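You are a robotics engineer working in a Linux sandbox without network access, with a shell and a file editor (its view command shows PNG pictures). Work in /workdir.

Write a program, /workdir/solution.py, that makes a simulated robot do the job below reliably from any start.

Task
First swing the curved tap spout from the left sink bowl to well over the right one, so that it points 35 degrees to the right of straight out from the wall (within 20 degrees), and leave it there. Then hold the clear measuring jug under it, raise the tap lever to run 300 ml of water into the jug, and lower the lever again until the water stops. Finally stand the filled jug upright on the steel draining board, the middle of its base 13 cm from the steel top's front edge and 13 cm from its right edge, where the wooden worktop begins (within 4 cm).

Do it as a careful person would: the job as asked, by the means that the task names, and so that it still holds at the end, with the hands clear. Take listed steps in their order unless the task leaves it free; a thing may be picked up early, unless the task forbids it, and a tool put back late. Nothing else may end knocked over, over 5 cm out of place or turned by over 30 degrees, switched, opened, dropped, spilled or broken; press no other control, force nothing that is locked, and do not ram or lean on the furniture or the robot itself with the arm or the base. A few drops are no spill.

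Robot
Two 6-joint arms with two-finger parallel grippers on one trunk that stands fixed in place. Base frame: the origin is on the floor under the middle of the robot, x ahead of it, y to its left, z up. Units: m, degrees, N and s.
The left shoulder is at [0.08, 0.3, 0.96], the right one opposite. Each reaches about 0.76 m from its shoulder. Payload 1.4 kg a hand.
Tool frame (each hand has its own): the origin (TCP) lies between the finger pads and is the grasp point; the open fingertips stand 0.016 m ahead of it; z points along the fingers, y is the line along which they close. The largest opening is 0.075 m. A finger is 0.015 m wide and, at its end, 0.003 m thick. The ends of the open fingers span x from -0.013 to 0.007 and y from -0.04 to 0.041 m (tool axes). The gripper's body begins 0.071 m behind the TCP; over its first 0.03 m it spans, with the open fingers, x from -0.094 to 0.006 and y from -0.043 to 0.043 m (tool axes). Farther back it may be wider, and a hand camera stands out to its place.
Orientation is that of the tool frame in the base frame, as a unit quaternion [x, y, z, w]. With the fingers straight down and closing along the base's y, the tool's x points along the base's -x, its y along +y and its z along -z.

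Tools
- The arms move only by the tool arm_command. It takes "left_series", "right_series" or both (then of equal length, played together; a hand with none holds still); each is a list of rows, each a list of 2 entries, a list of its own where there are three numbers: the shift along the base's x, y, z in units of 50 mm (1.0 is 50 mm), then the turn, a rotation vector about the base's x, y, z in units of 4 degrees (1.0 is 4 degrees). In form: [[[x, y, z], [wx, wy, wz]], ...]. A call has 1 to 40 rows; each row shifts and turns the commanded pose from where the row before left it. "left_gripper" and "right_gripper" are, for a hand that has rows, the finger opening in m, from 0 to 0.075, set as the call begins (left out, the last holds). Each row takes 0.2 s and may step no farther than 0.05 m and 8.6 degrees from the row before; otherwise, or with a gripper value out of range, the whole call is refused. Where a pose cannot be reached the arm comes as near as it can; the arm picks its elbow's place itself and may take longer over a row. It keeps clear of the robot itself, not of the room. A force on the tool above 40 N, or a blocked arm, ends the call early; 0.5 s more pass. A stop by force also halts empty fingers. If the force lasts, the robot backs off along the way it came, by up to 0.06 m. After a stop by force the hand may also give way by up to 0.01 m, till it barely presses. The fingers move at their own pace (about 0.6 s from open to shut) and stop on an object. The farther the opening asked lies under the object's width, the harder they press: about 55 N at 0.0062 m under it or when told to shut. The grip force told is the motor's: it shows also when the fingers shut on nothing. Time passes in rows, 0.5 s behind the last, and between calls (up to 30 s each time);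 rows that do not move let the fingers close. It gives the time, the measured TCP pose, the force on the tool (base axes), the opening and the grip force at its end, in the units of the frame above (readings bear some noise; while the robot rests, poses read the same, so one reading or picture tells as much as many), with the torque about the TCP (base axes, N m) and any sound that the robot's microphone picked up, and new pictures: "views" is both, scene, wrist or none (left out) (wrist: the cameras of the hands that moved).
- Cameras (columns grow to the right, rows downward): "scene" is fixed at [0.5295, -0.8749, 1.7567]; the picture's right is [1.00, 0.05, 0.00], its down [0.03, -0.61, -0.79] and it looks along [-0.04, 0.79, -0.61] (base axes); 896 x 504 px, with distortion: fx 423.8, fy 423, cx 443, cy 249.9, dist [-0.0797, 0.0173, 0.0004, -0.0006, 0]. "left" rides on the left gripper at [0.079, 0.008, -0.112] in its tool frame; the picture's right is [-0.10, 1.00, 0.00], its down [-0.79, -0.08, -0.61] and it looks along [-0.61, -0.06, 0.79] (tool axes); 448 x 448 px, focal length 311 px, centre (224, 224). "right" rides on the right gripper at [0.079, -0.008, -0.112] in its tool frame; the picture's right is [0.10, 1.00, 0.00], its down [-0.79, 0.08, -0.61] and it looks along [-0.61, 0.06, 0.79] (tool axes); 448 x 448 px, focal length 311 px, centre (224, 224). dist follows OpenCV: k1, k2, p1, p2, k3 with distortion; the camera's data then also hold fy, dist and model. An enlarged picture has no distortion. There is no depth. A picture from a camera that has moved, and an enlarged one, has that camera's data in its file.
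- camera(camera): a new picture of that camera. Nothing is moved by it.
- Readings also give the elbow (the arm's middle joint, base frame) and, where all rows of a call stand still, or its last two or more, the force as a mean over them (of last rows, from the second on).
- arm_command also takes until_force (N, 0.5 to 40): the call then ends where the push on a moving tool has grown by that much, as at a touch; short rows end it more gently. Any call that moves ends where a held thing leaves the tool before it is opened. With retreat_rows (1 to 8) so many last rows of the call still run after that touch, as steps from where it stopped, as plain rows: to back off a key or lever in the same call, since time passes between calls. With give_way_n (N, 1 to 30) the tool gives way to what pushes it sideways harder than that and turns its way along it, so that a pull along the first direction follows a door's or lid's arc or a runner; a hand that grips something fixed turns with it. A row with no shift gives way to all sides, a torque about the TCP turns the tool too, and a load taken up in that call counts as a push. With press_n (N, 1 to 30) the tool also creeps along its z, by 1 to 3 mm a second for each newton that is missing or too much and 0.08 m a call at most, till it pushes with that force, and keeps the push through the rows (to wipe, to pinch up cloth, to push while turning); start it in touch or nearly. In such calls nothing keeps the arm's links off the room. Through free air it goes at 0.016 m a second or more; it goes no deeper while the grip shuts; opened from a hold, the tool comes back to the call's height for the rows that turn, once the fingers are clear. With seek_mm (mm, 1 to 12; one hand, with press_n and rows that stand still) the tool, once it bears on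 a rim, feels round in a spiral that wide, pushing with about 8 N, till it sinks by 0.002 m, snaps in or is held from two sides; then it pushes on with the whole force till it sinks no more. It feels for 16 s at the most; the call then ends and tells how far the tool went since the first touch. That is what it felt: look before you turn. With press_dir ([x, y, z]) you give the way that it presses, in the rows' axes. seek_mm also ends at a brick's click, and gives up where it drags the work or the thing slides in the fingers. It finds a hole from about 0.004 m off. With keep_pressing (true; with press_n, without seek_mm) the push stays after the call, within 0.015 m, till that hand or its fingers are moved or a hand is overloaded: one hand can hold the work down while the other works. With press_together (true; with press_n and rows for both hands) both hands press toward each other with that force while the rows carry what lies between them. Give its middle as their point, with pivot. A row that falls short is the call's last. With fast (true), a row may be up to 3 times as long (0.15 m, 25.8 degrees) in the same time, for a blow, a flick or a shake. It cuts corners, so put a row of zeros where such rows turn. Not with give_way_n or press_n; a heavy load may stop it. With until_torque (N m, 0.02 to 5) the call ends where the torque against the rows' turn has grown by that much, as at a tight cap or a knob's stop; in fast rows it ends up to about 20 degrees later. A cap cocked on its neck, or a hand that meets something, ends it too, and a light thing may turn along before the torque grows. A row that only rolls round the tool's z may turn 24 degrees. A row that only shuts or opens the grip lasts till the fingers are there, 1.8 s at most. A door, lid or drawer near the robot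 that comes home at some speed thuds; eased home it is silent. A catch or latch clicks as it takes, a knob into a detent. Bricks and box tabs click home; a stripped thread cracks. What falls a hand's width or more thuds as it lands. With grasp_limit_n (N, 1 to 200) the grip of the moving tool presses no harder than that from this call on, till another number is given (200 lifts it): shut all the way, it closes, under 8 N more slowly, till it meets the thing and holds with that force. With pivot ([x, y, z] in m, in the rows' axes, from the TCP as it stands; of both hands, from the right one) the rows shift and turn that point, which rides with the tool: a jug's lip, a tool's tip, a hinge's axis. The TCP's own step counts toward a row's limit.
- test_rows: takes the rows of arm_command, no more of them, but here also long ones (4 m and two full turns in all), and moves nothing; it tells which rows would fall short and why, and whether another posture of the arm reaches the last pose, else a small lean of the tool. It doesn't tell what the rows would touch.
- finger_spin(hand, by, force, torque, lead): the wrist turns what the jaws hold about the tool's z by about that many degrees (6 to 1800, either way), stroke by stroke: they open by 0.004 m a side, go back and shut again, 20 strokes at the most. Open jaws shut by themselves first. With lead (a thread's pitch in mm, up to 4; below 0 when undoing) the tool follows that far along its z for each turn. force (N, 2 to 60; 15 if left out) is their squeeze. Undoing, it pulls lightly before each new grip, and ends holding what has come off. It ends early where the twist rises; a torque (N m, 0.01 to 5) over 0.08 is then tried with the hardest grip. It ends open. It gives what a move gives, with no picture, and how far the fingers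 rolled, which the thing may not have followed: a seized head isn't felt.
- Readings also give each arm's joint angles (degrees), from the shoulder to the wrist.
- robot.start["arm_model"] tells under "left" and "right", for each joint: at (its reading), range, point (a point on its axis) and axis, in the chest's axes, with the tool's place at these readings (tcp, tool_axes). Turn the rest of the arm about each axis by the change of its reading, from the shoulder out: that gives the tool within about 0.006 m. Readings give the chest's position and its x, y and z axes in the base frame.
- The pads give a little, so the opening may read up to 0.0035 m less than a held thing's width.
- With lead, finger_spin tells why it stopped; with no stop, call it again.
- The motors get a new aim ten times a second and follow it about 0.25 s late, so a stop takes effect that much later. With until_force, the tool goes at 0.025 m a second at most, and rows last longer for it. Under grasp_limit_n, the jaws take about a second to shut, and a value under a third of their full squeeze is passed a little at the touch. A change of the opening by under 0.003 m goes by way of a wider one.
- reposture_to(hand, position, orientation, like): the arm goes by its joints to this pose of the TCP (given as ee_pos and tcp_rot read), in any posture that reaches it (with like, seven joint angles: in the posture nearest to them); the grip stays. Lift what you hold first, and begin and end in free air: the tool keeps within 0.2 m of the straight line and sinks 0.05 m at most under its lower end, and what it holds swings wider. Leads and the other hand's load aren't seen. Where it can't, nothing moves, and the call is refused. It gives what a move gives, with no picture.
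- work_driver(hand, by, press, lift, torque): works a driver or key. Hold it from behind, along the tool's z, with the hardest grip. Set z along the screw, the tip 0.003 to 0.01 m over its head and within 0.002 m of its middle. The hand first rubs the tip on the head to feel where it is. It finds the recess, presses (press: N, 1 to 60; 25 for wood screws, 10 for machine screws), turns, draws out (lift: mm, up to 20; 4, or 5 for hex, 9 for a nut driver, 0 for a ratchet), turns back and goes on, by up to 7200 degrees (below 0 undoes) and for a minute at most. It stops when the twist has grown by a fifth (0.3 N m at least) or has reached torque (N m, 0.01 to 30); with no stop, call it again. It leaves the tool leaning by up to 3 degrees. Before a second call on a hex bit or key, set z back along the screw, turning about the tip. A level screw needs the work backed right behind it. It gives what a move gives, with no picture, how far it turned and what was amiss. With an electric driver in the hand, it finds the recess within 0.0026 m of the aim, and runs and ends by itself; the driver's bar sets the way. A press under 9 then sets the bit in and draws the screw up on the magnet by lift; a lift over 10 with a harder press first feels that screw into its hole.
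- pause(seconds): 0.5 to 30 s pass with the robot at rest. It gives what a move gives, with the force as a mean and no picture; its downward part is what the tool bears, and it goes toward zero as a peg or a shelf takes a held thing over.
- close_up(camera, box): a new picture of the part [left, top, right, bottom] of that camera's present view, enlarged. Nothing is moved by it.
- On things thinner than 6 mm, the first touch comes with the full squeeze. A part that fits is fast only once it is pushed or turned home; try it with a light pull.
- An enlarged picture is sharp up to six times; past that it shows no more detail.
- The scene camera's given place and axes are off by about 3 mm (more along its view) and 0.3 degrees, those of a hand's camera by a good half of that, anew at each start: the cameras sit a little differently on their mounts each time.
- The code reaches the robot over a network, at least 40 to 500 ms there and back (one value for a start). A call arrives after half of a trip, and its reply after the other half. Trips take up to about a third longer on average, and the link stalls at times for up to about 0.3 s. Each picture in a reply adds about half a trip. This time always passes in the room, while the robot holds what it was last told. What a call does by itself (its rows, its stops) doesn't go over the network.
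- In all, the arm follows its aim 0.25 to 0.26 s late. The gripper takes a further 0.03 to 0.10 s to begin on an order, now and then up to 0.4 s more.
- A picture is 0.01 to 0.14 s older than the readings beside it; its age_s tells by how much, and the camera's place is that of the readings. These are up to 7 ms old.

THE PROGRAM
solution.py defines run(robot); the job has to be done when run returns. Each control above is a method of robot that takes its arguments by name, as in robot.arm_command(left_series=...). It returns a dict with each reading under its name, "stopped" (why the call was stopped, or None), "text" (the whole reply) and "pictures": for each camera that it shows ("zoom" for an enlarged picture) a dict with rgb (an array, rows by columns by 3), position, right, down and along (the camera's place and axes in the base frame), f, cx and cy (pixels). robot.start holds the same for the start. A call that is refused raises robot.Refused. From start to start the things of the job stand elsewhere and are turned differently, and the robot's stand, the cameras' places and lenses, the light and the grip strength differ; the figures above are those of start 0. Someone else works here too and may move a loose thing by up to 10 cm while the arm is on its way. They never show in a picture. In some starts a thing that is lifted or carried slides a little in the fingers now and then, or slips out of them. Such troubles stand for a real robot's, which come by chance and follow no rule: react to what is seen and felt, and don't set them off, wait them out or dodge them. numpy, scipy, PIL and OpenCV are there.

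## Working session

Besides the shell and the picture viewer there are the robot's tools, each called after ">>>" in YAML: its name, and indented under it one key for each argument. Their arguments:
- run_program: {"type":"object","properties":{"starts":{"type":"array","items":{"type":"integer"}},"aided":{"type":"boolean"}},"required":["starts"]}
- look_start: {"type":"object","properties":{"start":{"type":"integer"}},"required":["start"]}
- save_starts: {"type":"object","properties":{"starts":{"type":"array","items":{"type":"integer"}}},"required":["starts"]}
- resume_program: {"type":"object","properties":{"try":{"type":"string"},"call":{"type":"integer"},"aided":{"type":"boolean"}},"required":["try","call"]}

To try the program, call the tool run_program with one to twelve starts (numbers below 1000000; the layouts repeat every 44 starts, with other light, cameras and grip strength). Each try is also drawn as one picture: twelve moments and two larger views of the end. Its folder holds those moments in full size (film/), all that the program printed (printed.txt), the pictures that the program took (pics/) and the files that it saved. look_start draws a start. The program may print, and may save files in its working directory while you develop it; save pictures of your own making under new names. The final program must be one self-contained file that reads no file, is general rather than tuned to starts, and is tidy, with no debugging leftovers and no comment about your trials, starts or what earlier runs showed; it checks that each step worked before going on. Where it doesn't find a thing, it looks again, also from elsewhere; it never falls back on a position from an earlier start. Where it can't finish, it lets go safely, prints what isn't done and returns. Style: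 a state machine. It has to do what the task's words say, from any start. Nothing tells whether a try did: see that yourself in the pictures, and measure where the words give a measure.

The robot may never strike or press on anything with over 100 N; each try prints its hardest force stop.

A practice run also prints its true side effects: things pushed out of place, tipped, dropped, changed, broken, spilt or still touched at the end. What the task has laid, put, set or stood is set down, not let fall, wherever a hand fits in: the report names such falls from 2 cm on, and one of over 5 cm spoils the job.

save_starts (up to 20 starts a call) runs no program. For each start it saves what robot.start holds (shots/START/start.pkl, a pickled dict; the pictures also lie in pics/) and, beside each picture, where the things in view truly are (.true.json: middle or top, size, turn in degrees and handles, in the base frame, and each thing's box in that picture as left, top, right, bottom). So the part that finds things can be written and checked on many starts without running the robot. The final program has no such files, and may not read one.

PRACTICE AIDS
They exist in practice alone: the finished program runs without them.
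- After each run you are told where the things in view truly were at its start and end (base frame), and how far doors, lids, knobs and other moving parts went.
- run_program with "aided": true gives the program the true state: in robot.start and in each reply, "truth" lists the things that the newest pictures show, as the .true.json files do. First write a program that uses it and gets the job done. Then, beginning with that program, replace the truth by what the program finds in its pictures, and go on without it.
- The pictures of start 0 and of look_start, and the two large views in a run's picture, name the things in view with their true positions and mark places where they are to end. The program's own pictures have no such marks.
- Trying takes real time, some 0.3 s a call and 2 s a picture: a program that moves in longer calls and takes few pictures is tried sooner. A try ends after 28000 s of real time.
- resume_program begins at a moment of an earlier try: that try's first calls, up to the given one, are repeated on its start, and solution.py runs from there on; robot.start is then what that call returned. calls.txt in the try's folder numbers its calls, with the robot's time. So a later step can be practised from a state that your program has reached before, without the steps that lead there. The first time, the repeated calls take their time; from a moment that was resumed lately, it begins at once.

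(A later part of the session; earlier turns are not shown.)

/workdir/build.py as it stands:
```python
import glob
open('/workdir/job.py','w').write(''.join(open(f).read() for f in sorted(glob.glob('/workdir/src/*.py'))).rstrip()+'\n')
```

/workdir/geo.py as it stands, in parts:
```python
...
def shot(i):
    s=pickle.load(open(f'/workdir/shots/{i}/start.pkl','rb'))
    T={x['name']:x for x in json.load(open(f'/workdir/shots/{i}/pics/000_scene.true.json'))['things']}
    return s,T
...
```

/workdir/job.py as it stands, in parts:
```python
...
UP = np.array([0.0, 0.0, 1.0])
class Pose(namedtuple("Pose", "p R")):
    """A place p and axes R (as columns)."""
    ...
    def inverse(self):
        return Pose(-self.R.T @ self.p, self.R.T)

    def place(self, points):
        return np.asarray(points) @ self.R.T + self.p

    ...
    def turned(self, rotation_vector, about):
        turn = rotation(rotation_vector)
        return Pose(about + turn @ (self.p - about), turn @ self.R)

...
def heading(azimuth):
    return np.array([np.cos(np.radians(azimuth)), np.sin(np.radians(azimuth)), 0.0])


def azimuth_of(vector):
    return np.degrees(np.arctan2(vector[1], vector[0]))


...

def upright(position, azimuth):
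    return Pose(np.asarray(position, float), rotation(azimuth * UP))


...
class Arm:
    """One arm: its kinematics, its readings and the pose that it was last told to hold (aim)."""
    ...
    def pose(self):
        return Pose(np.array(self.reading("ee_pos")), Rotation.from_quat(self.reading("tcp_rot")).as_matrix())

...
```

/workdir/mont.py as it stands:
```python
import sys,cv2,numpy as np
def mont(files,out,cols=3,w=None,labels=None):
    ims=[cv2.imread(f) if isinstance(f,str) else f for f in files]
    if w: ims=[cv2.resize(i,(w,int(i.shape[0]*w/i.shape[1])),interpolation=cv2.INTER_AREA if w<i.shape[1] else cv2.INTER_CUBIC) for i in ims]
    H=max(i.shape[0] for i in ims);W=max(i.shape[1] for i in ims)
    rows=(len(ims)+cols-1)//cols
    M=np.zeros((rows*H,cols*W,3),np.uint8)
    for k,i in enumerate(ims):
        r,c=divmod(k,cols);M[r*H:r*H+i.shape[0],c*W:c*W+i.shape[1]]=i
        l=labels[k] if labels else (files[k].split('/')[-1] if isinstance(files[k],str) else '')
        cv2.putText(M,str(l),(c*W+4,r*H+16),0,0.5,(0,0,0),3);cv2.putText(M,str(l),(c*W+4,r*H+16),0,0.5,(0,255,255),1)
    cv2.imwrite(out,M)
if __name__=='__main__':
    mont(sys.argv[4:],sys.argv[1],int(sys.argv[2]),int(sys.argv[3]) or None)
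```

>>> run_program:
  starts: [1,3,7,8,11,15,22,28]
  aided: true

```text
start 1: the program ran to its end; ended at 38 s after 29 calls; force stops 0; side effects: none; picture: runs/015_start1/film.png
truly, at the start (base frame, m): tap spout middle [0.753, 0.364, 1.173], turned to -45.0 degrees (shut 35.0, open -45.0); measuring jug middle [0.469, -0.202, 0.969], turned 77.0 degrees; steel draining board top [0.515, -0.17, 0.897], turned -90.0 degrees; power button middle [0.331, -0.363, 0.79], slid to -0.0 (shut 0.0, open 0.002)
truly, at the end (base frame, m): tap spout middle [0.753, 0.364, 1.173], turned to -45.0 degrees (shut 35.0, open -45.0); measuring jug middle [0.469, -0.202, 0.969], turned 77.0 degrees; steel draining board top [0.515, -0.17, 0.897], turned -90.0 degrees; dish soap bottle middle [0.863, 0.264, 0.987], turned -43.0 degrees; tap lever middle [0.79, 0.387, 1.007], turned to 0.0 degrees (shut 0.0, open 32.0); bottle cap middle [0.863, 0.264, 1.07], turned -43.0 degrees; tap mixer knob middle [0.79, 0.393, 0.96], turned to 0.0 degrees (shut 0.0, open 60.0); sponge cloth middle [0.797, -0.071, 0.899]; dish soap bottle middle [0.895, 0.324, 0.984], turned -52.0 degrees; bottle cap middle [0.895, 0.324, 1.064], turned -52.0 degrees; scouring sponge middle [0.857, -0.047, 0.924]
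truly, parts that move: tap spout turns from 35 (shut) to -45 (open) degrees: -45 at the start, -45 to -45 on the way, -45 at the end; power button slides from 0 (shut) to 2 (open) mm: -0 at the start, -0 to -0 on the way, -0 at the end; tap lever turns from 0 (shut) to 32 (open) degrees: 0 at the start, 0 to 0 on the way, 0 at the end; tap mixer knob turns from 0 (shut) to 60 (open) degrees: 0 at the start, 0 to 0 on the way, 0 at the end

start 3: the program ran to its end; ended at 37 s after 29 calls; force stops 0; side effects: none; picture: runs/015_start3/film.png
truly, at the start (base frame, m): tap spout middle [0.753, 0.114, 1.173], turned to -45.0 degrees (shut 35.0, open -45.0); measuring jug middle [0.505, -0.46, 0.969], turned 50.0 degrees; steel draining board top [0.515, -0.42, 0.897], turned -90.0 degrees; power button middle [0.331, -0.614, 0.79], slid to -0.0 (shut 0.0, open 0.002)
truly, at the end (base frame, m): tap spout middle [0.753, 0.114, 1.173], turned to -45.0 degrees (shut 35.0, open -45.0); measuring jug middle [0.505, -0.46, 0.969], turned 50.0 degrees; steel draining board top [0.515, -0.42, 0.897], turned -90.0 degrees; tap lever middle [0.79, 0.137, 1.007], turned to 0.0 degrees (shut 0.0, open 32.0); bottle cap middle [0.863, 0.014, 1.07], turned -43.0 degrees; dish soap bottle middle [0.863, 0.014, 0.987], turned -43.0 degrees; tap mixer knob middle [0.79, 0.143, 0.96], turned to 0.0 degrees (shut 0.0, open 60.0); sponge cloth middle [0.797, -0.321, 0.899]; bottle cap middle [0.895, 0.074, 1.064], turned -52.0 degrees; dish soap bottle middle [0.895, 0.074, 0.984], turned -52.0 degrees; scouring sponge middle [0.857, -0.297, 0.924]; wire drying rack middle [0.675, 0.603, 0.907], turned -90.0 degrees
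truly, parts that move: tap spout turns from 35 (shut) to -45 (open) degrees: -45 at the start, -45 to -45 on the way, -45 at the end; power button slides from 0 (shut) to 2 (open) mm: -0 at the start, -0 to -0 on the way, -0 at the end; tap lever turns from 0 (shut) to 32 (open) degrees: 0 at the start, 0 to 0 on the way, 0 at the end; tap mixer knob turns from 0 (shut) to 60 (open) degrees: 0 at the start, 0 to 0 on the way, 0 at the end

start 7: the program ran to its end; ended at 36 s after 29 calls; force stops 0; side effects: none; picture: runs/015_start7/film.png
truly, at the start (base frame, m): tap spout middle [0.753, 0.164, 1.173], turned to -45.0 degrees (shut 35.0, open -45.0); measuring jug middle [0.455, -0.401, 0.969], turned -150.0 degrees; steel draining board top [0.515, -0.37, 0.897], turned -90.0 degrees; power button middle [0.331, -0.564, 0.79], slid to -0.0 (shut 0.0, open 0.002)
truly, at the end (base frame, m): tap spout middle [0.753, 0.164, 1.173], turned to -45.0 degrees (shut 35.0, open -45.0); measuring jug middle [0.455, -0.401, 0.969], turned -150.0 degrees; steel draining board top [0.515, -0.37, 0.897], turned -90.0 degrees; dish soap bottle middle [0.863, 0.064, 0.987], turned -43.0 degrees; tap lever middle [0.79, 0.187, 1.007], turned to 0.0 degrees (shut 0.0, open 32.0); bottle cap middle [0.863, 0.064, 1.07], turned -43.0 degrees; tap mixer knob middle [0.79, 0.193, 0.96], turned to 0.0 degrees (shut 0.0, open 60.0); sponge cloth middle [0.797, -0.271, 0.899]; dish soap bottle middle [0.895, 0.124, 0.984], turned -52.0 degrees; bottle cap middle [0.895, 0.124, 1.064], turned -52.0 degrees; scouring sponge middle [0.857, -0.247, 0.924]
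truly, parts that move: tap spout turns from 35 (shut) to -45 (open) degrees: -45 at the start, -45 to -45 on the way, -45 at the end; power button slides from 0 (shut) to 2 (open) mm: -0 at the start, -0 to -0 on the way, -0 at the end; tap lever turns from 0 (shut) to 32 (open) degrees: 0 at the start, 0 to 0 on the way, 0 at the end; tap mixer knob turns from 0 (shut) to 60 (open) degrees: 0 at the start, 0 to 0 on the way, 0 at the end

start 8: the program ran to its end; ended at 34 s after 29 calls; force stops 0; side effects: none; picture: runs/015_start8/film.png
truly, at the start (base frame, m): tap spout middle [0.753, 0.164, 1.173], turned to -45.0 degrees (shut 35.0, open -45.0); measuring jug middle [0.478, -0.263, 0.969], turned 174.0 degrees; steel draining board top [0.515, -0.37, 0.897], turned -90.0 degrees; power button middle [0.331, -0.564, 0.79], slid to -0.0 (shut 0.0, open 0.002)
truly, at the end (base frame, m): tap spout middle [0.753, 0.164, 1.173], turned to -45.0 degrees (shut 35.0, open -45.0); measuring jug middle [0.478, -0.263, 0.969], turned 174.0 degrees; steel draining board top [0.515, -0.37, 0.897], turned -90.0 degrees; dish soap bottle middle [0.863, 0.064, 0.987], turned -43.0 degrees; tap lever middle [0.79, 0.187, 1.007], turned to 0.0 degrees (shut 0.0, open 32.0); tap mixer knob middle [0.79, 0.193, 0.96], turned to 0.0 degrees (shut 0.0, open 60.0); bottle cap middle [0.863, 0.064, 1.07], turned -43.0 degrees; sponge cloth middle [0.797, -0.271, 0.899]; dish soap bottle middle [0.895, 0.124, 0.984], turned -52.0 degrees; scouring sponge middle [0.857, -0.247, 0.924]; bottle cap middle [0.895, 0.124, 1.064], turned -52.0 degrees
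truly, parts that move: tap spout turns from 35 (shut) to -45 (open) degrees: -45 at the start, -45 to -45 on the way, -45 at the end; power button slides from 0 (shut) to 2 (open) mm: -0 at the start, -0 to -0 on the way, -0 at the end; tap lever turns from 0 (shut) to 32 (open) degrees: 0 at the start, 0 to 0 on the way, 0 at the end; tap mixer knob turns from 0 (shut) to 60 (open) degrees: 0 at the start, 0 to 0 on the way, 0 at the end

start 11: the program ran to its end; ended at 44 s after 29 calls; force stops 0; side effects: none; picture: runs/015_start11/film.png
truly, at the start (base frame, m): tap spout middle [0.753, 0.164, 1.173], turned to -45.0 degrees (shut 35.0, open -45.0); measuring jug middle [0.57, -0.323, 0.969], turned 83.0 degrees; steel draining board top [0.515, -0.37, 0.897], turned -90.0 degrees; power button middle [0.331, -0.564, 0.79], slid to -0.0 (shut 0.0, open 0.002)
truly, at the end (base frame, m): tap spout middle [0.753, 0.164, 1.173], turned to -45.0 degrees (shut 35.0, open -45.0); measuring jug middle [0.57, -0.323, 0.969], turned 83.0 degrees; steel draining board top [0.515, -0.37, 0.897], turned -90.0 degrees; dish soap bottle middle [0.863, 0.064, 0.987], turned -43.0 degrees; tap lever middle [0.79, 0.187, 1.007], turned to 0.0 degrees (shut 0.0, open 32.0); bottle cap middle [0.863, 0.064, 1.07], turned -43.0 degrees; tap mixer knob middle [0.79, 0.193, 0.96], turned to 0.0 degrees (shut 0.0, open 60.0); sponge cloth middle [0.797, -0.271, 0.899]; dish soap bottle middle [0.895, 0.124, 0.984], turned -52.0 degrees; bottle cap middle [0.895, 0.124, 1.064], turned -52.0 degrees; scouring sponge middle [0.857, -0.247, 0.924]
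truly, parts that move: tap spout turns from 35 (shut) to -45 (open) degrees: -45 at the start, -45 to -45 on the way, -45 at the end; power button slides from 0 (shut) to 2 (open) mm: -0 at the start, -0 to -0 on the way, -0 at the end; tap lever turns from 0 (shut) to 32 (open) degrees: 0 at the start, 0 to 0 on the way, 0 at the end; tap mixer knob turns from 0 (shut) to 60 (open) degrees: 0 at the start, 0 to 0 on the way, 0 at the end

start 15: the program ran to its end; ended at 36 s after 29 calls; force stops 0; side effects: none; picture: runs/015_start15/film.png
truly, at the start (base frame, m): tap spout middle [0.753, 0.364, 1.173], turned to -45.0 degrees (shut 35.0, open -45.0); measuring jug middle [0.403, -0.216, 0.969], turned -110.0 degrees; steel draining board top [0.515, -0.17, 0.897], turned -90.0 degrees; power button middle [0.331, -0.363, 0.79], slid to -0.0 (shut 0.0, open 0.002); tumbler middle [0.52, -0.61, 0.946], turned -90.0 degrees; mug middle [0.48, -0.77, 0.947], turned 150.0 degrees
truly, at the end (base frame, m): tap spout middle [0.753, 0.364, 1.173], turned to -45.0 degrees (shut 35.0, open -45.0); measuring jug middle [0.403, -0.216, 0.969], turned -110.0 degrees; steel draining board top [0.515, -0.17, 0.897], turned -90.0 degrees; tap lever middle [0.79, 0.387, 1.007], turned to 0.0 degrees (shut 0.0, open 32.0); dish soap bottle middle [0.863, 0.264, 0.987], turned -43.0 degrees; bottle cap middle [0.863, 0.264, 1.07], turned -43.0 degrees; tap mixer knob middle [0.79, 0.393, 0.96], turned to 0.0 degrees (shut 0.0, open 60.0); sponge cloth middle [0.797, -0.071, 0.899]; bottle cap middle [0.895, 0.324, 1.064], turned -52.0 degrees; dish soap bottle middle [0.895, 0.324, 0.984], turned -52.0 degrees; scouring sponge middle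 [0.857, -0.047, 0.924]
truly, parts that move: tap spout turns from 35 (shut) to -45 (open) degrees: -45 at the start, -45 to -45 on the way, -45 at the end; power button slides from 0 (shut) to 2 (open) mm: -0 at the start, -0 to -0 on the way, -0 at the end; tap lever turns from 0 (shut) to 32 (open) degrees: 0 at the start, 0 to 0 on the way, 0 at the end; tap mixer knob turns from 0 (shut) to 60 (open) degrees: 0 at the start, 0 to 0 on the way, 0 at the end

start 22: the program ran to its end; ended at 45 s after 29 calls; force stops 0; side effects: none; picture: runs/015_start22/film.png
truly, at the start (base frame, m): tap spout middle [0.753, 0.264, 1.173], turned to -45.0 degrees (shut 35.0, open -45.0); measuring jug middle [0.531, -0.181, 0.969], turned 32.0 degrees; power button middle [0.331, -0.463, 0.79], slid to -0.0 (shut 0.0, open 0.002); tumbler middle [0.52, -0.71, 0.946], turned -90.0 degrees
truly, at the end (base frame, m): tap spout middle [0.753, 0.264, 1.173], turned to -45.0 degrees (shut 35.0, open -45.0); measuring jug middle [0.531, -0.181, 0.969], turned 32.0 degrees; dish soap bottle middle [0.863, 0.164, 0.987], turned -43.0 degrees; tap lever middle [0.79, 0.287, 1.007], turned to 0.0 degrees (shut 0.0, open 32.0); bottle cap middle [0.863, 0.164, 1.07], turned -43.0 degrees; tap mixer knob middle [0.79, 0.293, 0.96], turned to 0.0 degrees (shut 0.0, open 60.0); sponge cloth middle [0.797, -0.171, 0.899]; dish soap bottle middle [0.895, 0.224, 0.984], turned -52.0 degrees; bottle cap middle [0.895, 0.224, 1.064], turned -52.0 degrees; scouring sponge middle [0.857, -0.147, 0.924]
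truly, parts that move: tap spout turns from 35 (shut) to -45 (open) degrees: -45 at the start, -45 to -45 on the way, -45 at the end; power button slides from 0 (shut) to 2 (open) mm: -0 at the start, -0 to -0 on the way, -0 at the end; tap lever turns from 0 (shut) to 32 (open) degrees: 0 at the start, 0 to 0 on the way, 0 at the end; tap mixer knob turns from 0 (shut) to 60 (open) degrees: 0 at the start, 0 to 0 on the way, 0 at the end

start 28: the program ran to its end; ended at 33 s after 29 calls; force stops 0; side effects: none; picture: runs/015_start28/film.png
truly, at the start (base frame, m): tap spout middle [0.753, 0.114, 1.173], turned to -45.0 degrees (shut 35.0, open -45.0); measuring jug middle [0.594, -0.443, 0.969], turned -140.0 degrees; steel draining board top [0.515, -0.42, 0.897], turned -90.0 degrees; power button middle [0.331, -0.614, 0.79], slid to -0.0 (shut 0.0, open 0.002)
truly, at the end (base frame, m): tap spout middle [0.753, 0.114, 1.173], turned to -45.0 degrees (shut 35.0, open -45.0); measuring jug middle [0.594, -0.443, 0.969], turned -140.0 degrees; steel draining board top [0.515, -0.42, 0.897], turned -90.0 degrees; tap lever middle [0.79, 0.137, 1.007], turned to 0.0 degrees (shut 0.0, open 32.0); bottle cap middle [0.863, 0.014, 1.07], turned -43.0 degrees; dish soap bottle middle [0.863, 0.014, 0.987], turned -43.0 degrees; tap mixer knob middle [0.79, 0.143, 0.96], turned to 0.0 degrees (shut 0.0, open 60.0); sponge cloth middle [0.797, -0.321, 0.899]; bottle cap middle [0.895, 0.074, 1.064], turned -52.0 degrees; dish soap bottle middle [0.895, 0.074, 0.984], turned -52.0 degrees; scouring sponge middle [0.857, -0.297, 0.924]; wire drying rack middle [0.675, 0.603, 0.907], turned -90.0 degrees
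truly, parts that move: tap spout turns from 35 (shut) to -45 (open) degrees: -45 at the start, -45 to -45 on the way, -45 at the end; power button slides from 0 (shut) to 2 (open) mm: -0 at the start, -0 to -0 on the way, -0 at the end; tap lever turns from 0 (shut) to 32 (open) degrees: 0 at the start, 0 to 0 on the way, 0 at the end; tap mixer knob turns from 0 (shut) to 60 (open) degrees: 0 at the start, 0 to 0 on the way, 0 at the end
```

```bash
cd /workdir
cat > src/30_vision.py <<'E'
# ---------------------------------------------------------------- fitting outlines to pictures

SUB = 5  # points on each piece of an outline


class View:
    """A picture with its camera (axes: right, down, along); pixel centres lie at whole numbers."""

    def __init__(self, picture):
        axes = np.c_[picture["right"], picture["down"], picture["along"]]
        self.camera = Pose(np.array(picture["position"], float), Rotation.from_matrix(axes).as_matrix())
        self.focal = np.array([picture["f"], picture.get("fy", picture["f"])])
        self.centre = np.array([picture["cx"], picture["cy"]]) - 0.5
        self.distortion = picture.get("dist")
        self.tone = cv2.GaussianBlur(np.sqrt(picture["rgb"].astype(np.float32) + 8), (0, 0), 0.6)
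        self.size = np.array(self.tone.shape[1::-1])
        self.hidden = np.zeros(self.tone.shape[:2], np.uint8)

    def pixels(self, points, camera=None):
        camera = camera or self.camera
        seen = (points - camera.p) @ camera.R
        flat = seen[..., :2] / np.maximum(seen[..., 2:], 1e-3)
        if self.distortion is not None:
            k1, k2, p1, p2, k3 = self.distortion
            r = np.minimum((flat * flat).sum(-1, keepdims=True), 2.0)
            flat = flat * (1 + r * (k1 + r * (k2 + r * k3)) + 2 * (flat @ [p2, p1])[..., None]) + r * [p2, p1]
        return flat * self.focal + self.centre

    def shows(self, pixels):
        inside = np.all((pixels >= 1) & (pixels <= self.size - 2), -1)
        return inside & (sample(self.hidden, pixels, cv2.INTER_NEAREST) == 0)


def sample(image, pixels, method=cv2.INTER_LINEAR):
    return cv2.remap(image, np.ascontiguousarray(pixels, np.float32), None, method, borderMode=cv2.BORDER_REPLICATE)


def split(line, count):
    """Cuts a polyline into that many pieces of SUB points each."""
    line = np.asarray(line, float)
    along = np.r_[0, np.cumsum(np.linalg.norm(np.diff(line, axis=0), axis=1))]
    at = (np.arange(count * SUB) + 0.5) / (count * SUB) * along[-1]
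    return np.stack([np.interp(at, along, line[:, k]) for k in range(3)], -1).reshape(count, SUB, 3)


def normals(pieces):
    along = np.gradient(pieces, axis=-2)
    along /= np.linalg.norm(along, axis=-1, keepdims=True) + 1e-9
    return along[..., ::-1] * [-1, 1]


def edge_profiles(view, pieces, reach, sigma):
    """The strength of edges and thin lines across each piece, from -reach to reach pixels; zero where nothing is seen."""
    steps = np.arange(-reach - 4, reach + 5)
    at = pieces[:, :, None] + steps[:, None] * normals(pieces)[:, :, None]
    tone = sample(view.tone, at.reshape(-1, len(steps), 2)).reshape(len(pieces), SUB, len(steps), 3).mean(1)
    tone -= tone.mean(1, keepdims=True)
    slope, curve = (gaussian_filter1d(tone, sigma, axis=1, order=order, truncate=5) for order in (1, 2))
    edge = np.sqrt((slope**2 + 1.5 * (sigma * curve) ** 2).mean(-1))
    seen = view.shows(at[:, SUB // 2])
    if not seen.any():
        return np.zeros((len(pieces), 2 * reach + 1))
    edge /= edge + 2.5 * np.percentile(edge[seen], 30) + gaussian_filter1d(edge, 4 * sigma, axis=1) + 1e-6
    return np.where(seen, edge - np.median(edge[seen]), 0)[:, 4:-4]


def fit(view, outline_at, start, spread, reaches, expected=None, sigma=1.0, tries=1500):
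    """The parameters x at which the pieces outline_at(x) lie best on the picture's edges, and how well they do.

    They are expected within about spread of expected. Each round takes the pieces' shifts as linear in x
    and narrows a random search from its reach (pixels) down to a fraction of a pixel."""
    random = np.random.default_rng(0)
    x, spread, middle = np.array(start, float), np.array(spread, float), SUB // 2
    expected = x if expected is None else np.array(expected, float)
    for reach in reaches:
        pieces = outline_at(x)
        across = normals(pieces)[:, middle]
        shift = np.stack([((outline_at(x + d) - pieces)[:, middle] * across).sum(-1) for d in np.diag(spread / 100)]) * 100
        edges = edge_profiles(view, pieces, reach, sigma)
        seen = edges.any(1) & (np.abs(shift).max(0) < 1000)
        if seen.sum() < 8:
            return x, 0.0
        edges, shift = edges[seen], shift[:, seen]
        stiffness, rows = shift @ shift.T * len(x) / len(edges), np.arange(len(edges)) * (2 * reach + 2)
        best = np.zeros((1, len(x)))
        for width in np.geomspace(0.7 * reach, 0.25, 12):
            table = edges
            if width > 1.5:
                table = gaussian_filter1d(maximum_filter1d(edges, 2 * int(width / 3) + 1, axis=1), width / 6 + 0.3, axis=1)
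            table = np.c_[table, table[:, -1]]
            table[:, [0, -2, -1]] = np.median(table)
            jump = np.linalg.cholesky(np.linalg.inv(np.eye(len(x)) + stiffness / width**2))
            trial = np.r_[best, best[random.integers(len(best), size=tries)] + random.standard_normal((tries, len(x))) @ jump.T]
            part, whole = np.modf(np.clip(trial @ shift + reach, 0, 2 * reach))
            index = whole.astype(int) + rows
            gain = (table.flat[index] * (1 - part) + table.flat[index + 1] * part).sum(1)
            order = np.argsort(0.125 * ((trial + (x - expected) / spread) ** 2).sum(1) - gain)
            best = trial[order[:max(3, int(tries / 25 * min(1, width / 3)))]]
        x = x + best[0] * spread
    pieces = outline_at(x)
    shown = view.shows(pieces)[:, middle].sum()
    return x, edge_profiles(view, pieces, 12, sigma)[:, 12].sum() / max(shown, 0.25 * len(pieces))


def agreement(view, candidates, blur):
    """How well each candidate's pieces (given by their two ends) run along the edges that lie near them."""
    gx, gy = (cv2.Sobel(view.tone, cv2.CV_32F, dx, 1 - dx) for dx in (1, 0))
    field = np.dstack([(gx * gx - gy * gy).sum(-1), (2 * gx * gy).sum(-1), (gx * gx + gy * gy).sum(-1)])
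    field = cv2.GaussianBlur(field, (0, 0), 1.0)
    energy = field[..., 2]
    scale = energy + 4 * np.percentile(energy, 30) + 0.5 * cv2.GaussianBlur(energy, (0, 0), 5) + 1e-6
    field = cv2.GaussianBlur(field[..., :2] / scale[..., None] * (view.hidden == 0)[..., None], (0, 0), blur).astype(np.float32)
    along = candidates[..., 1, :] - candidates[..., 0, :]
    dx, dy = np.moveaxis(along / (np.linalg.norm(along, axis=-1, keepdims=True) + 1e-9), -1, 0)
    middles = candidates.mean(-2)
    found = sample(field, middles) * view.shows(middles)[..., None]
    return (found[..., 0] * (dy * dy - dx * dx) - found[..., 1] * 2 * dx * dy).mean(-1)


E
cat > t10.py <<'E'
import sys; sys.path.insert(0,'dev')
from job import *
from mont import mont
import pickle
K=pickle.load(open('runs/015_start1/kept.pkl','rb'))
mont([k['pic']['rgb'][...,::-1] for k in K[3:]],'v/a.png',5,360,[k['tag'] for k in K[3:]])
E
python3 build.py; python3 t10.py
```

```text
(no output)
```

View /workdir/v/a.png

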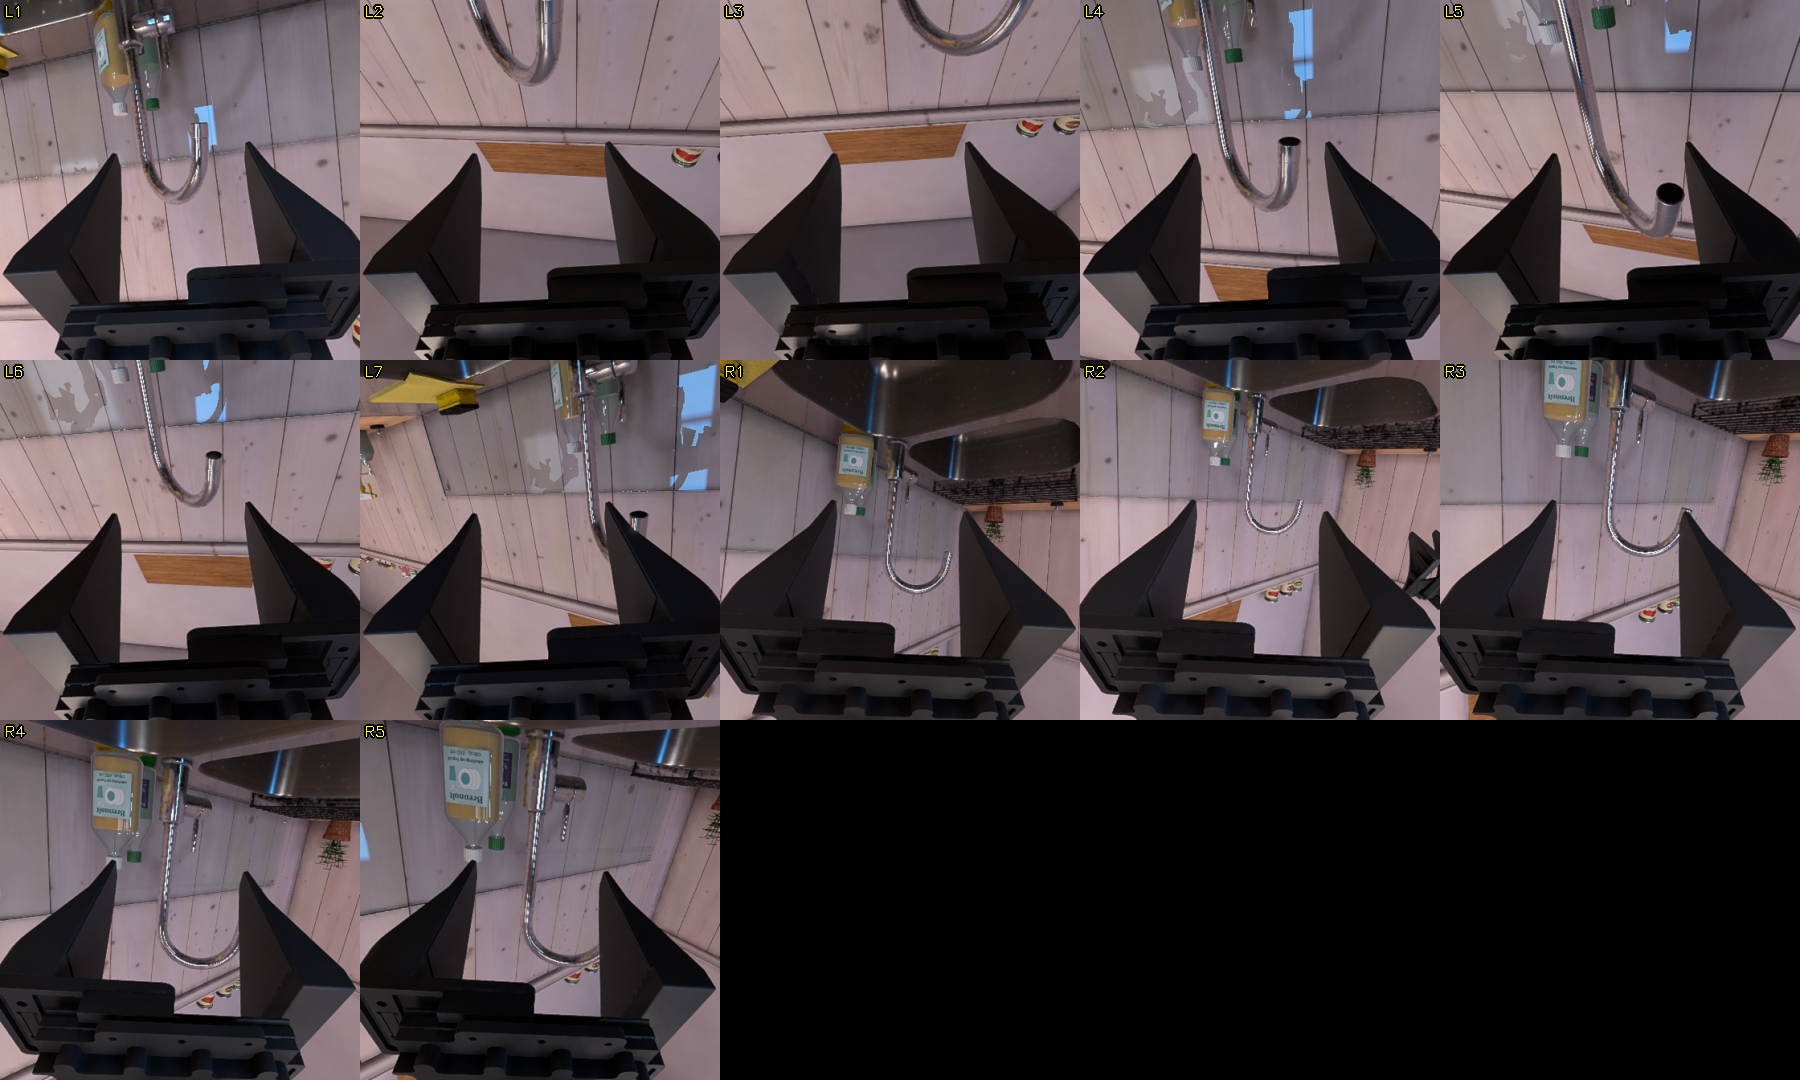

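```bash
cd /workdir; cat > dev/tools.py <<'E'
import sys; sys.path.insert(0,'/workdir')
from job import *
from mont import mont
import pickle,glob,time
def draw(pic,uv=None,im=None,col=(0,0,255),gain=1,r=1.0):
    if im is None:
        im=np.ascontiguousarray(pic['rgb'][...,::-1])
        if gain!=1: im=np.clip((im.astype(float)-np.median(im))*gain+120,0,255).astype(np.uint8)
    if uv is not None:
      for p in (uv[:,SUB//2] if uv.ndim==3 else uv):
        if np.all(np.abs(p)<5000): cv2.circle(im,(int(round(p[0]*16)),int(round(p[1]*16))),int(16*r),col,-1,cv2.LINE_AA,4)
    return im
def kept(run): return pickle.load(open(f'/workdir/runs/{run}/kept.pkl','rb'))
def arm_of(k,side):
    class L: readings=k['read']
    return Arm(L,side)
def tap_of(k): return np.array(k['truth']['tap spout']['pivot'])*[1,1,0]
def jug_of(k):
    j=k['truth']['measuring jug']; return upright(np.array([*j['centre'][:2],0.897])-0.0135*heading(j['yaw']),j['yaw'])
E
cat > t10.py <<'E'
import sys; sys.path.insert(0,'dev')
from tools import *
K=kept('013_start4'); ims=[]
F=np.array([[0.008,0,0.017],[0.008,0.004,0.017],[-0.013,0,0.017],[0.007,0.032,-0.058],[0.007,0,-0.07],[0.007,0.032,-0.07],[-0.09,0,-0.07]])
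for k in K:
    if k['tag'] in('before lever','before handle','gripped','pinched'):
        a=arm_of(k,'left' if 'lever' in k['tag'] else 'right'); v=View(k['pic']); im=draw(k['pic'],gain=1.5)
        for s in(1,-1):
            uv=v.pixels(a.pose.place((F+[0,a.gap/2,0])*[1,s,1])); cv2.polylines(im,[cv2.convexHull(uv.astype(np.int32))],True,(0,0,255))
        uv=v.pixels(a.pose.place([[0.007,y,-0.068] for y in(-.06,.06)])); cv2.polylines(im,[uv.astype(np.int32)],False,(0,255,0))
        ims.append(im)
mont(ims,'v/a.png',4)
E
python3 t10.py
```

```text
(no output)
```

View /workdir/v/a.png

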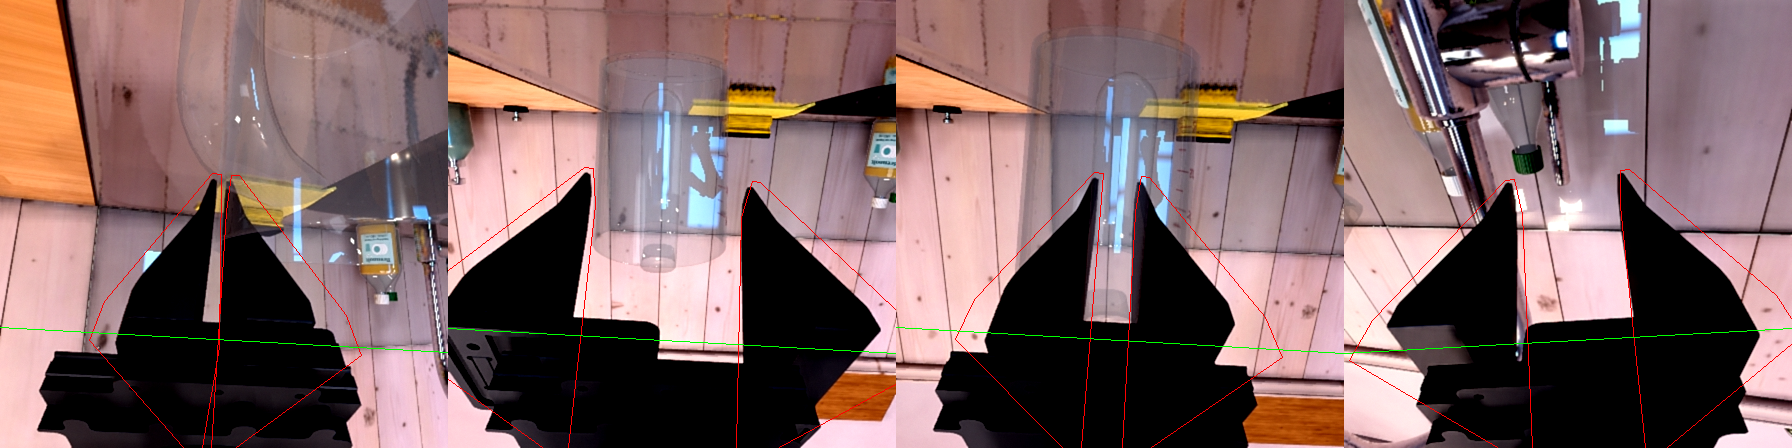

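```bash
cd /workdir; cat >> src/30_vision.py <<'E'
def search(view, pieces, about, spread, rounds=(9.0, 5.0, 3.0, 2.0), tries=4000):
    """A coarse shift and turn (6 numbers, within about spread) of the pieces that lays them along the picture's edges."""
    random = np.random.default_rng(0)
    ends, best = pieces[:, [0, -1]] - about, np.zeros((1, 6))
    for width, blur in zip(np.geomspace(1.2, 0.06, len(rounds)), rounds):
        trial = best[random.integers(len(best), size=tries)] + width * random.standard_normal((tries, 6))
        turns = Rotation.from_rotvec(np.radians(trial[:, 3:] * spread[3:])).as_matrix()
        moved = (ends.reshape(-1, 3) @ turns.transpose(0, 2, 1) + about + trial[:, None, :3] * spread[:3])
        score = agreement(view, view.pixels(moved).reshape(tries, -1, 2, 2), blur)
        best = trial[np.argsort(0.01 * score.max() * (trial**2).sum(1) - score)[:tries // 100]]
    return best[0] * spread


def nudge(x, about):
    """The motion that turns by x[3:6] about a point and shifts by x[:3]."""
    return Pose(x[:3], np.eye(3)).turned(x[3:6], about + x[:3])


# ---------------------------------------------------------------- shapes of the things

def tube(centre, u, w, eye, taper=0.0):
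    """The two outlines, seen from the eye, of a tube along centre whose cross-sections have the half axes u and w."""
    u, w, sight = np.broadcast_to(u, centre.shape), np.broadcast_to(w, centre.shape), eye - centre
    axis = np.cross(u, w)
    axis = axis / np.linalg.norm(axis, axis=1, keepdims=True)
    a, b = (sight * u).sum(1) / (u * u).sum(1), (sight * w).sum(1) / (w * w).sum(1)
    width = 1 + taper * (sight * axis).sum(1) / np.linalg.norm(u, axis=1)
    facing, half = np.arctan2(b, a), np.arccos(np.clip(width / np.hypot(a, b), -1, 1))
    return [centre + np.cos(at)[:, None] * u + np.sin(at)[:, None] * w for at in (facing + half, facing - half)]


def ring(radius, z, first=0.0, last=360.0):
    at = np.radians(np.linspace(first, last, 73))
    return np.c_[radius * np.cos(at), radius * np.sin(at), 0 * at + z]


def rounded_box(x0, x1, y0, y1, radius, z):
    corners = [(x1 - radius, y1 - radius), (x0 + radius, y1 - radius), (x0 + radius, y0 + radius), (x1 - radius, y0 + radius)]
    line = np.concatenate([ring(radius, z, 90 * k, 90 * k + 90) + [x, y, 0] for k, (x, y) in enumerate(corners)])
    return np.r_[line, line[:1]]


E
cat > dev/tapm.py <<'E'
from tools import *
FINGER=np.array([[0.008,0,0.017],[0.008,0.004,0.017],[-0.013,0,0.017],[0.007,0.026,-0.056],[0.007,0,-0.07],[0.007,0.026,-0.07],[-0.09,0,-0.07]])
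def wrist_view(pic,a):
    v=View(pic)
    for pts in [(FINGER+[0,a.gap/2,0])*[1,s,1] for s in(1,-1)]+[[[x,y,z] for x,z in((0.007,-0.062),(0.007,-0.12)) for y in(-.1,.1)]]:
        cv2.fillConvexPoly(v.hidden,cv2.convexHull(v.pixels(a.pose.place(pts)).astype(np.int32)),1)
    v.hidden=cv2.dilate(v.hidden,np.ones((7,7),np.uint8)); return v
X,Y=np.eye(3)[:2]
TP=dict(r=0.011,R=0.07,zc=1.183,zo=1.15,ro=0.012,rb=0.022,zb=0.99,rk=0.02,yk=0.075,ys=0.046,rp=0.0045,yp=0.059,zp=1.035,zk=0.96,gx=0.16,gz=1.15)
def tap(p,ang,eye,parts=False):
    out=-heading(ang); n=np.cross(UP,out); t=np.radians(np.linspace(0,180,19)); t=np.r_[0,t]
    radial=np.outer(np.cos(t),-out)+np.outer(np.sin(t),UP)
    c=p['R']*(out+radial)+p['zc']*UP; c[0,2]=p['zb']+0.012
    L=[split(l,26) for l in tube(c,p['r']*radial,p['r']*n,eye)]
    o=2*p['R']*out
    L+=[split(l,2) for l in tube(o+np.outer([p['zc']-0.005,p['zo']],UP),p['ro']*X,p['ro']*Y,eye)]
    a=azimuth_of(eye-o); L+=[split(ring(p['ro'],p['zo'],a-80,a+80)+o,3)]
    L+=[split(l,5) for l in tube(np.outer([0.91,p['zb']],UP),p['rb']*X,p['rb']*Y,eye)]
    a=azimuth_of(eye); L+=[split(ring(p['rb'],p['zb'],a-80,a+80),4)]
    L+=[split(l,4) for l in tube(np.outer([0.025,p['yk']],Y)+p['zk']*UP,p['rk']*UP,p['rk']*X,eye)]
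    for y in p['yk'],p['ys']:
        e=eye-p['zk']*UP; a=np.degrees(np.arctan2(e[2],e[0])); L+=[split(ring(p['rk'],y,a-75,a+75)[:,[0,2,1]]+p['zk']*UP,4)]
    L+=[split(l,5) for l in tube(np.outer([0.985,p['zp']],UP)+p['yp']*Y,p['rp']*X,p['rp']*Y,eye)]
    L+=[split([[0,p['yp']-.003,p['zp']],[0,p['yp']+.003,p['zp']]],1)]
    return np.concatenate(L)
E
cat > t10.py <<'E'
import sys; sys.path.insert(0,'dev')
from tapm import *
ims=[];lab=[]
for run in sys.argv[1:]:
  for k in kept(run)[3:]:
    if k['tag'] in('L2','L3','L6','L7','R3','L0','R0'): continue
    a=arm_of(k,'left' if 'L' in k['tag'] else 'right'); v=wrist_view(k['pic'],a); o=tap_of(k); tcp=a.pose.p; t=time.time()
    sp=np.array([.013]*3+[3.5]*3)
    x=search(v,tap(TP,-45,v.camera.p-o)+o,tcp,sp)
    def at(x):
        M=nudge(x,tcp); return v.pixels(M.place(tap(TP,-45,M.inverse().place(v.camera.p)-o)+o))
    x,q=fit(v,at,x,sp,(14,6,4),np.zeros(6))
    print(run,k['tag'],(x*[1e3,1e3,1e3,1,1,1]).round(1),'%.2f %.1fs'%(q,time.time()-t)); ims.append(draw(k['pic'],at(x),r=1.3)[:330]); lab.append(k['tag']+' %.2f'%q)
mont(ims,'v/a.png',4,0,lab)
E
python3 build.py; python3 t10.py 015_start1 015_start3
```

```text
015_start1 L1 [-15.2  -8.1  -1.7  -2.7   5.5   1. ] 0.09 1.5s
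015_start1 L4 [ 24.    5.  -35.3   0.3   6.   -3.1] 0.16 1.3s
015_start1 L5 [ 28.1   6.9 -21.9   1.8   9.   -1.7] 0.22 1.7s
015_start1 R1 [10.6  2.5 -0.1 -0.7 -0.1  0.5] 0.11 1.8s
015_start1 R2 [ 7.7  4.7 -0.2 -0.1  0.5 -0.5] 0.12 1.3s
015_start1 R4 [10.3 -0.  -2.2  0.4 -0.5 -0. ] 0.13 1.3s
015_start1 R5 [12.6  2.4 -3.1  1.2 -0.9  1.1] 0.16 1.4s
015_start3 L1 [ 1.6 13.3 -1.9 -1.3  0.1 -2.7] 0.10 1.2s
015_start3 L4 [ 16.2 -10.7  -0.5  -0.8  -1.2   0.9] 0.11 1.4s
015_start3 L5 [11.  -9.9 -5.3  0.2 -0.2  1.1] 0.13 1.3s
015_start3 R1 [ -0.2  16.9 -14.   -4.2  -0.5  -2. ] 0.04 1.5s
015_start3 R2 [ 7.4  4.  -7.6  0.4  4.7  0.7] 0.15 1.7s
015_start3 R4 [ 14.5  -4.6 -22.3  -2.    2.2   2.1] 0.14 1.3s
015_start3 R5 [ 17.7  -3.2 -22.1  -2.3   2.2   1.7] 0.15 1.3s
```

View /workdir/v/a.png

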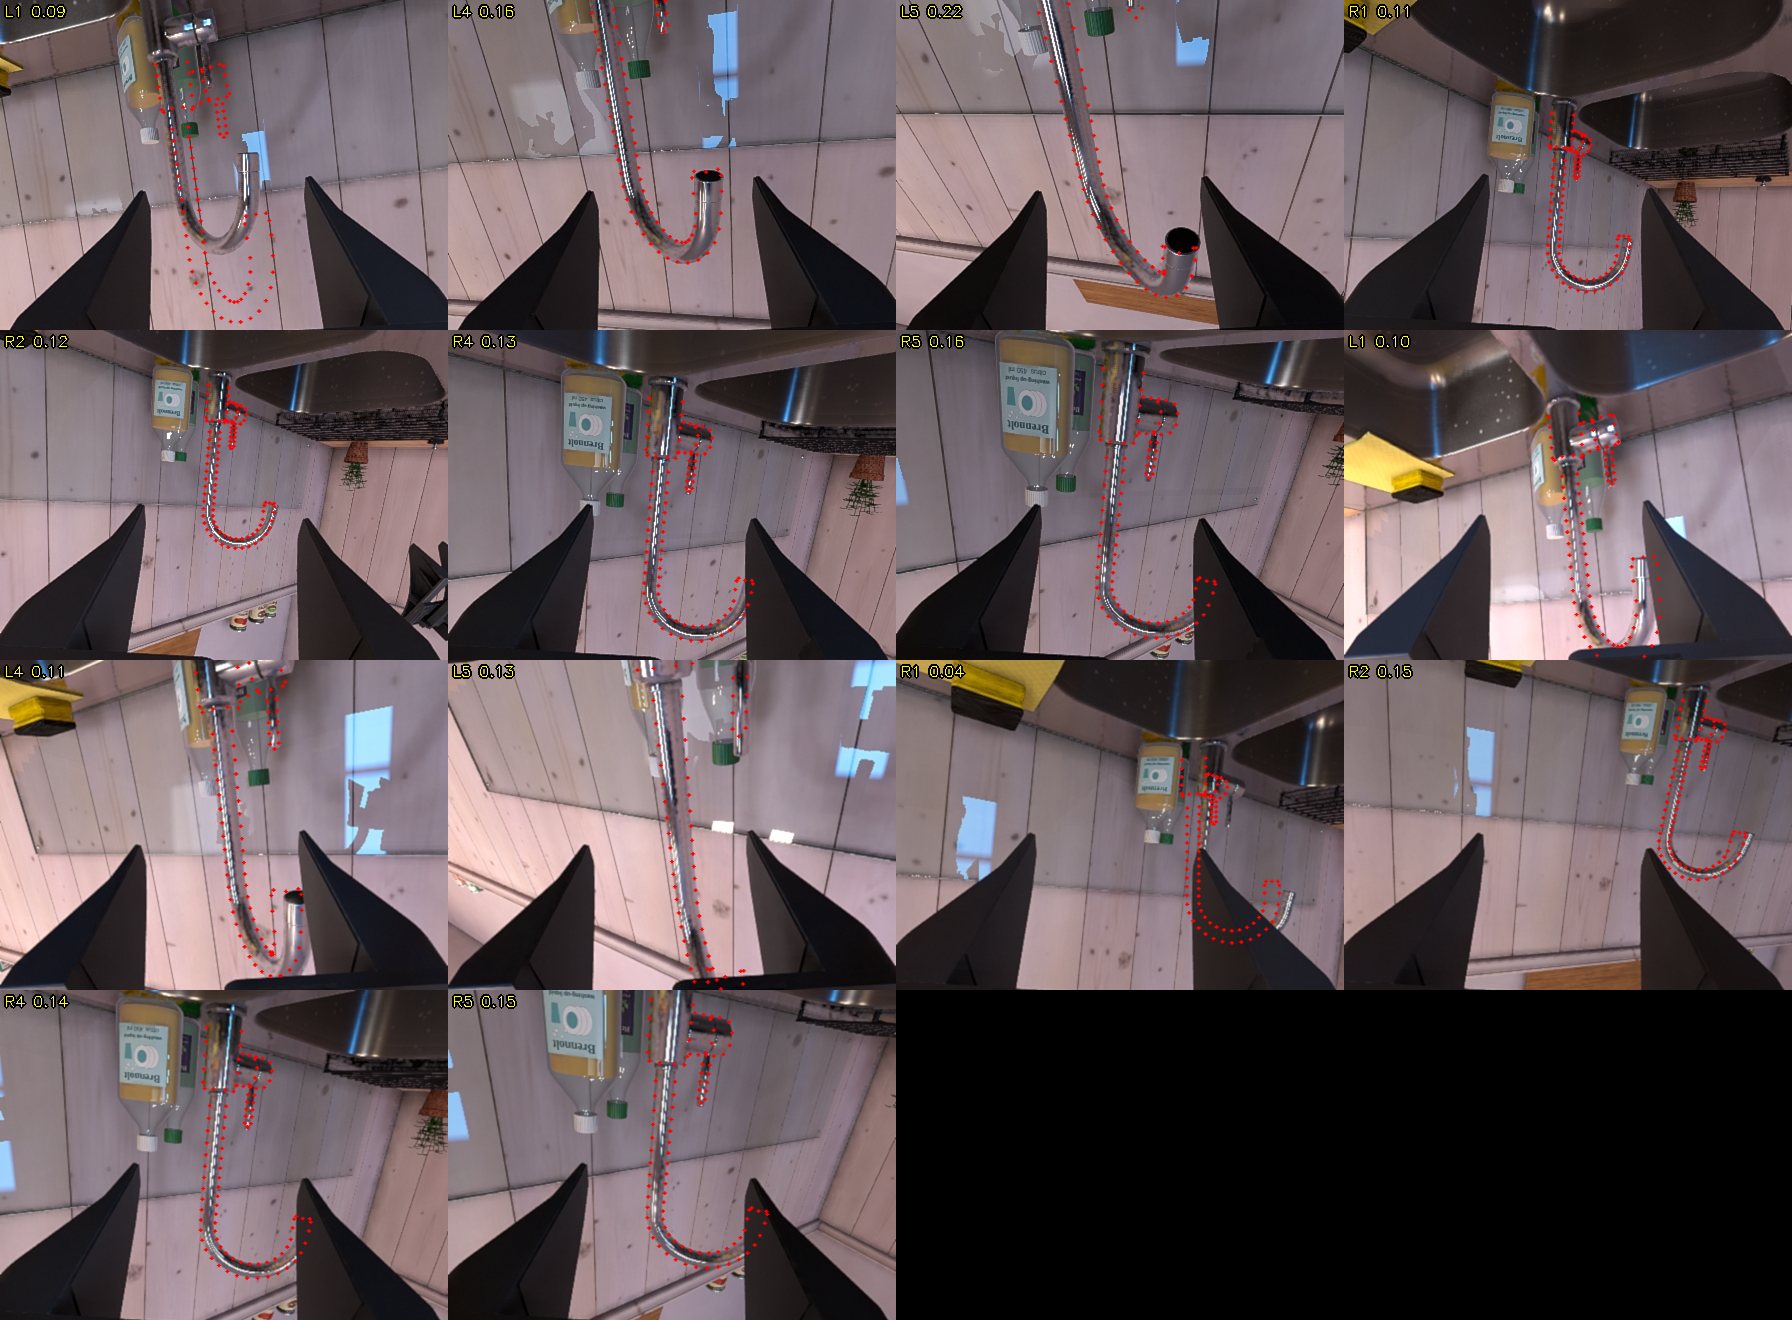

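```bash
cd /workdir; cat > t11.py <<'E'
import sys; sys.path.insert(0,'dev')
from tools import *
from geo import shot
ims=[]
for i in (1,12,33,22):
    s,T=shot(i); pic=s['pictures']['scene']; v=View(pic); o=np.array(T['tap spout']['pivot'])*[1,1,0]
    Yy,Z=np.meshgrid(np.arange(0.9,-0.9,-0.002),np.arange(1.55,0.85,-0.002))
    P=np.stack([0*Z+0.165,Yy,Z],-1)+o; im=sample(np.ascontiguousarray(pic['rgb'][...,::-1]),v.pixels(P))
    for z in np.arange(0.9,1.55,0.1): r=int((1.55-z)/.002); cv2.line(im,(0,r),(14,r),(0,0,255)); cv2.putText(im,'%.1f'%z,(16,r+4),0,.4,(0,0,255))
    for y in np.arange(-.8,.9,0.2): c=int((.9-y)/.002); cv2.line(im,(c,335),(c,350),(0,0,255)); cv2.putText(im,'%.1f'%y,(c+2,346),0,.4,(0,0,255))
    ims.append(im)
mont(ims,'v/a.png',2)
E
python3 t11.py
```

```text
(no output)
```

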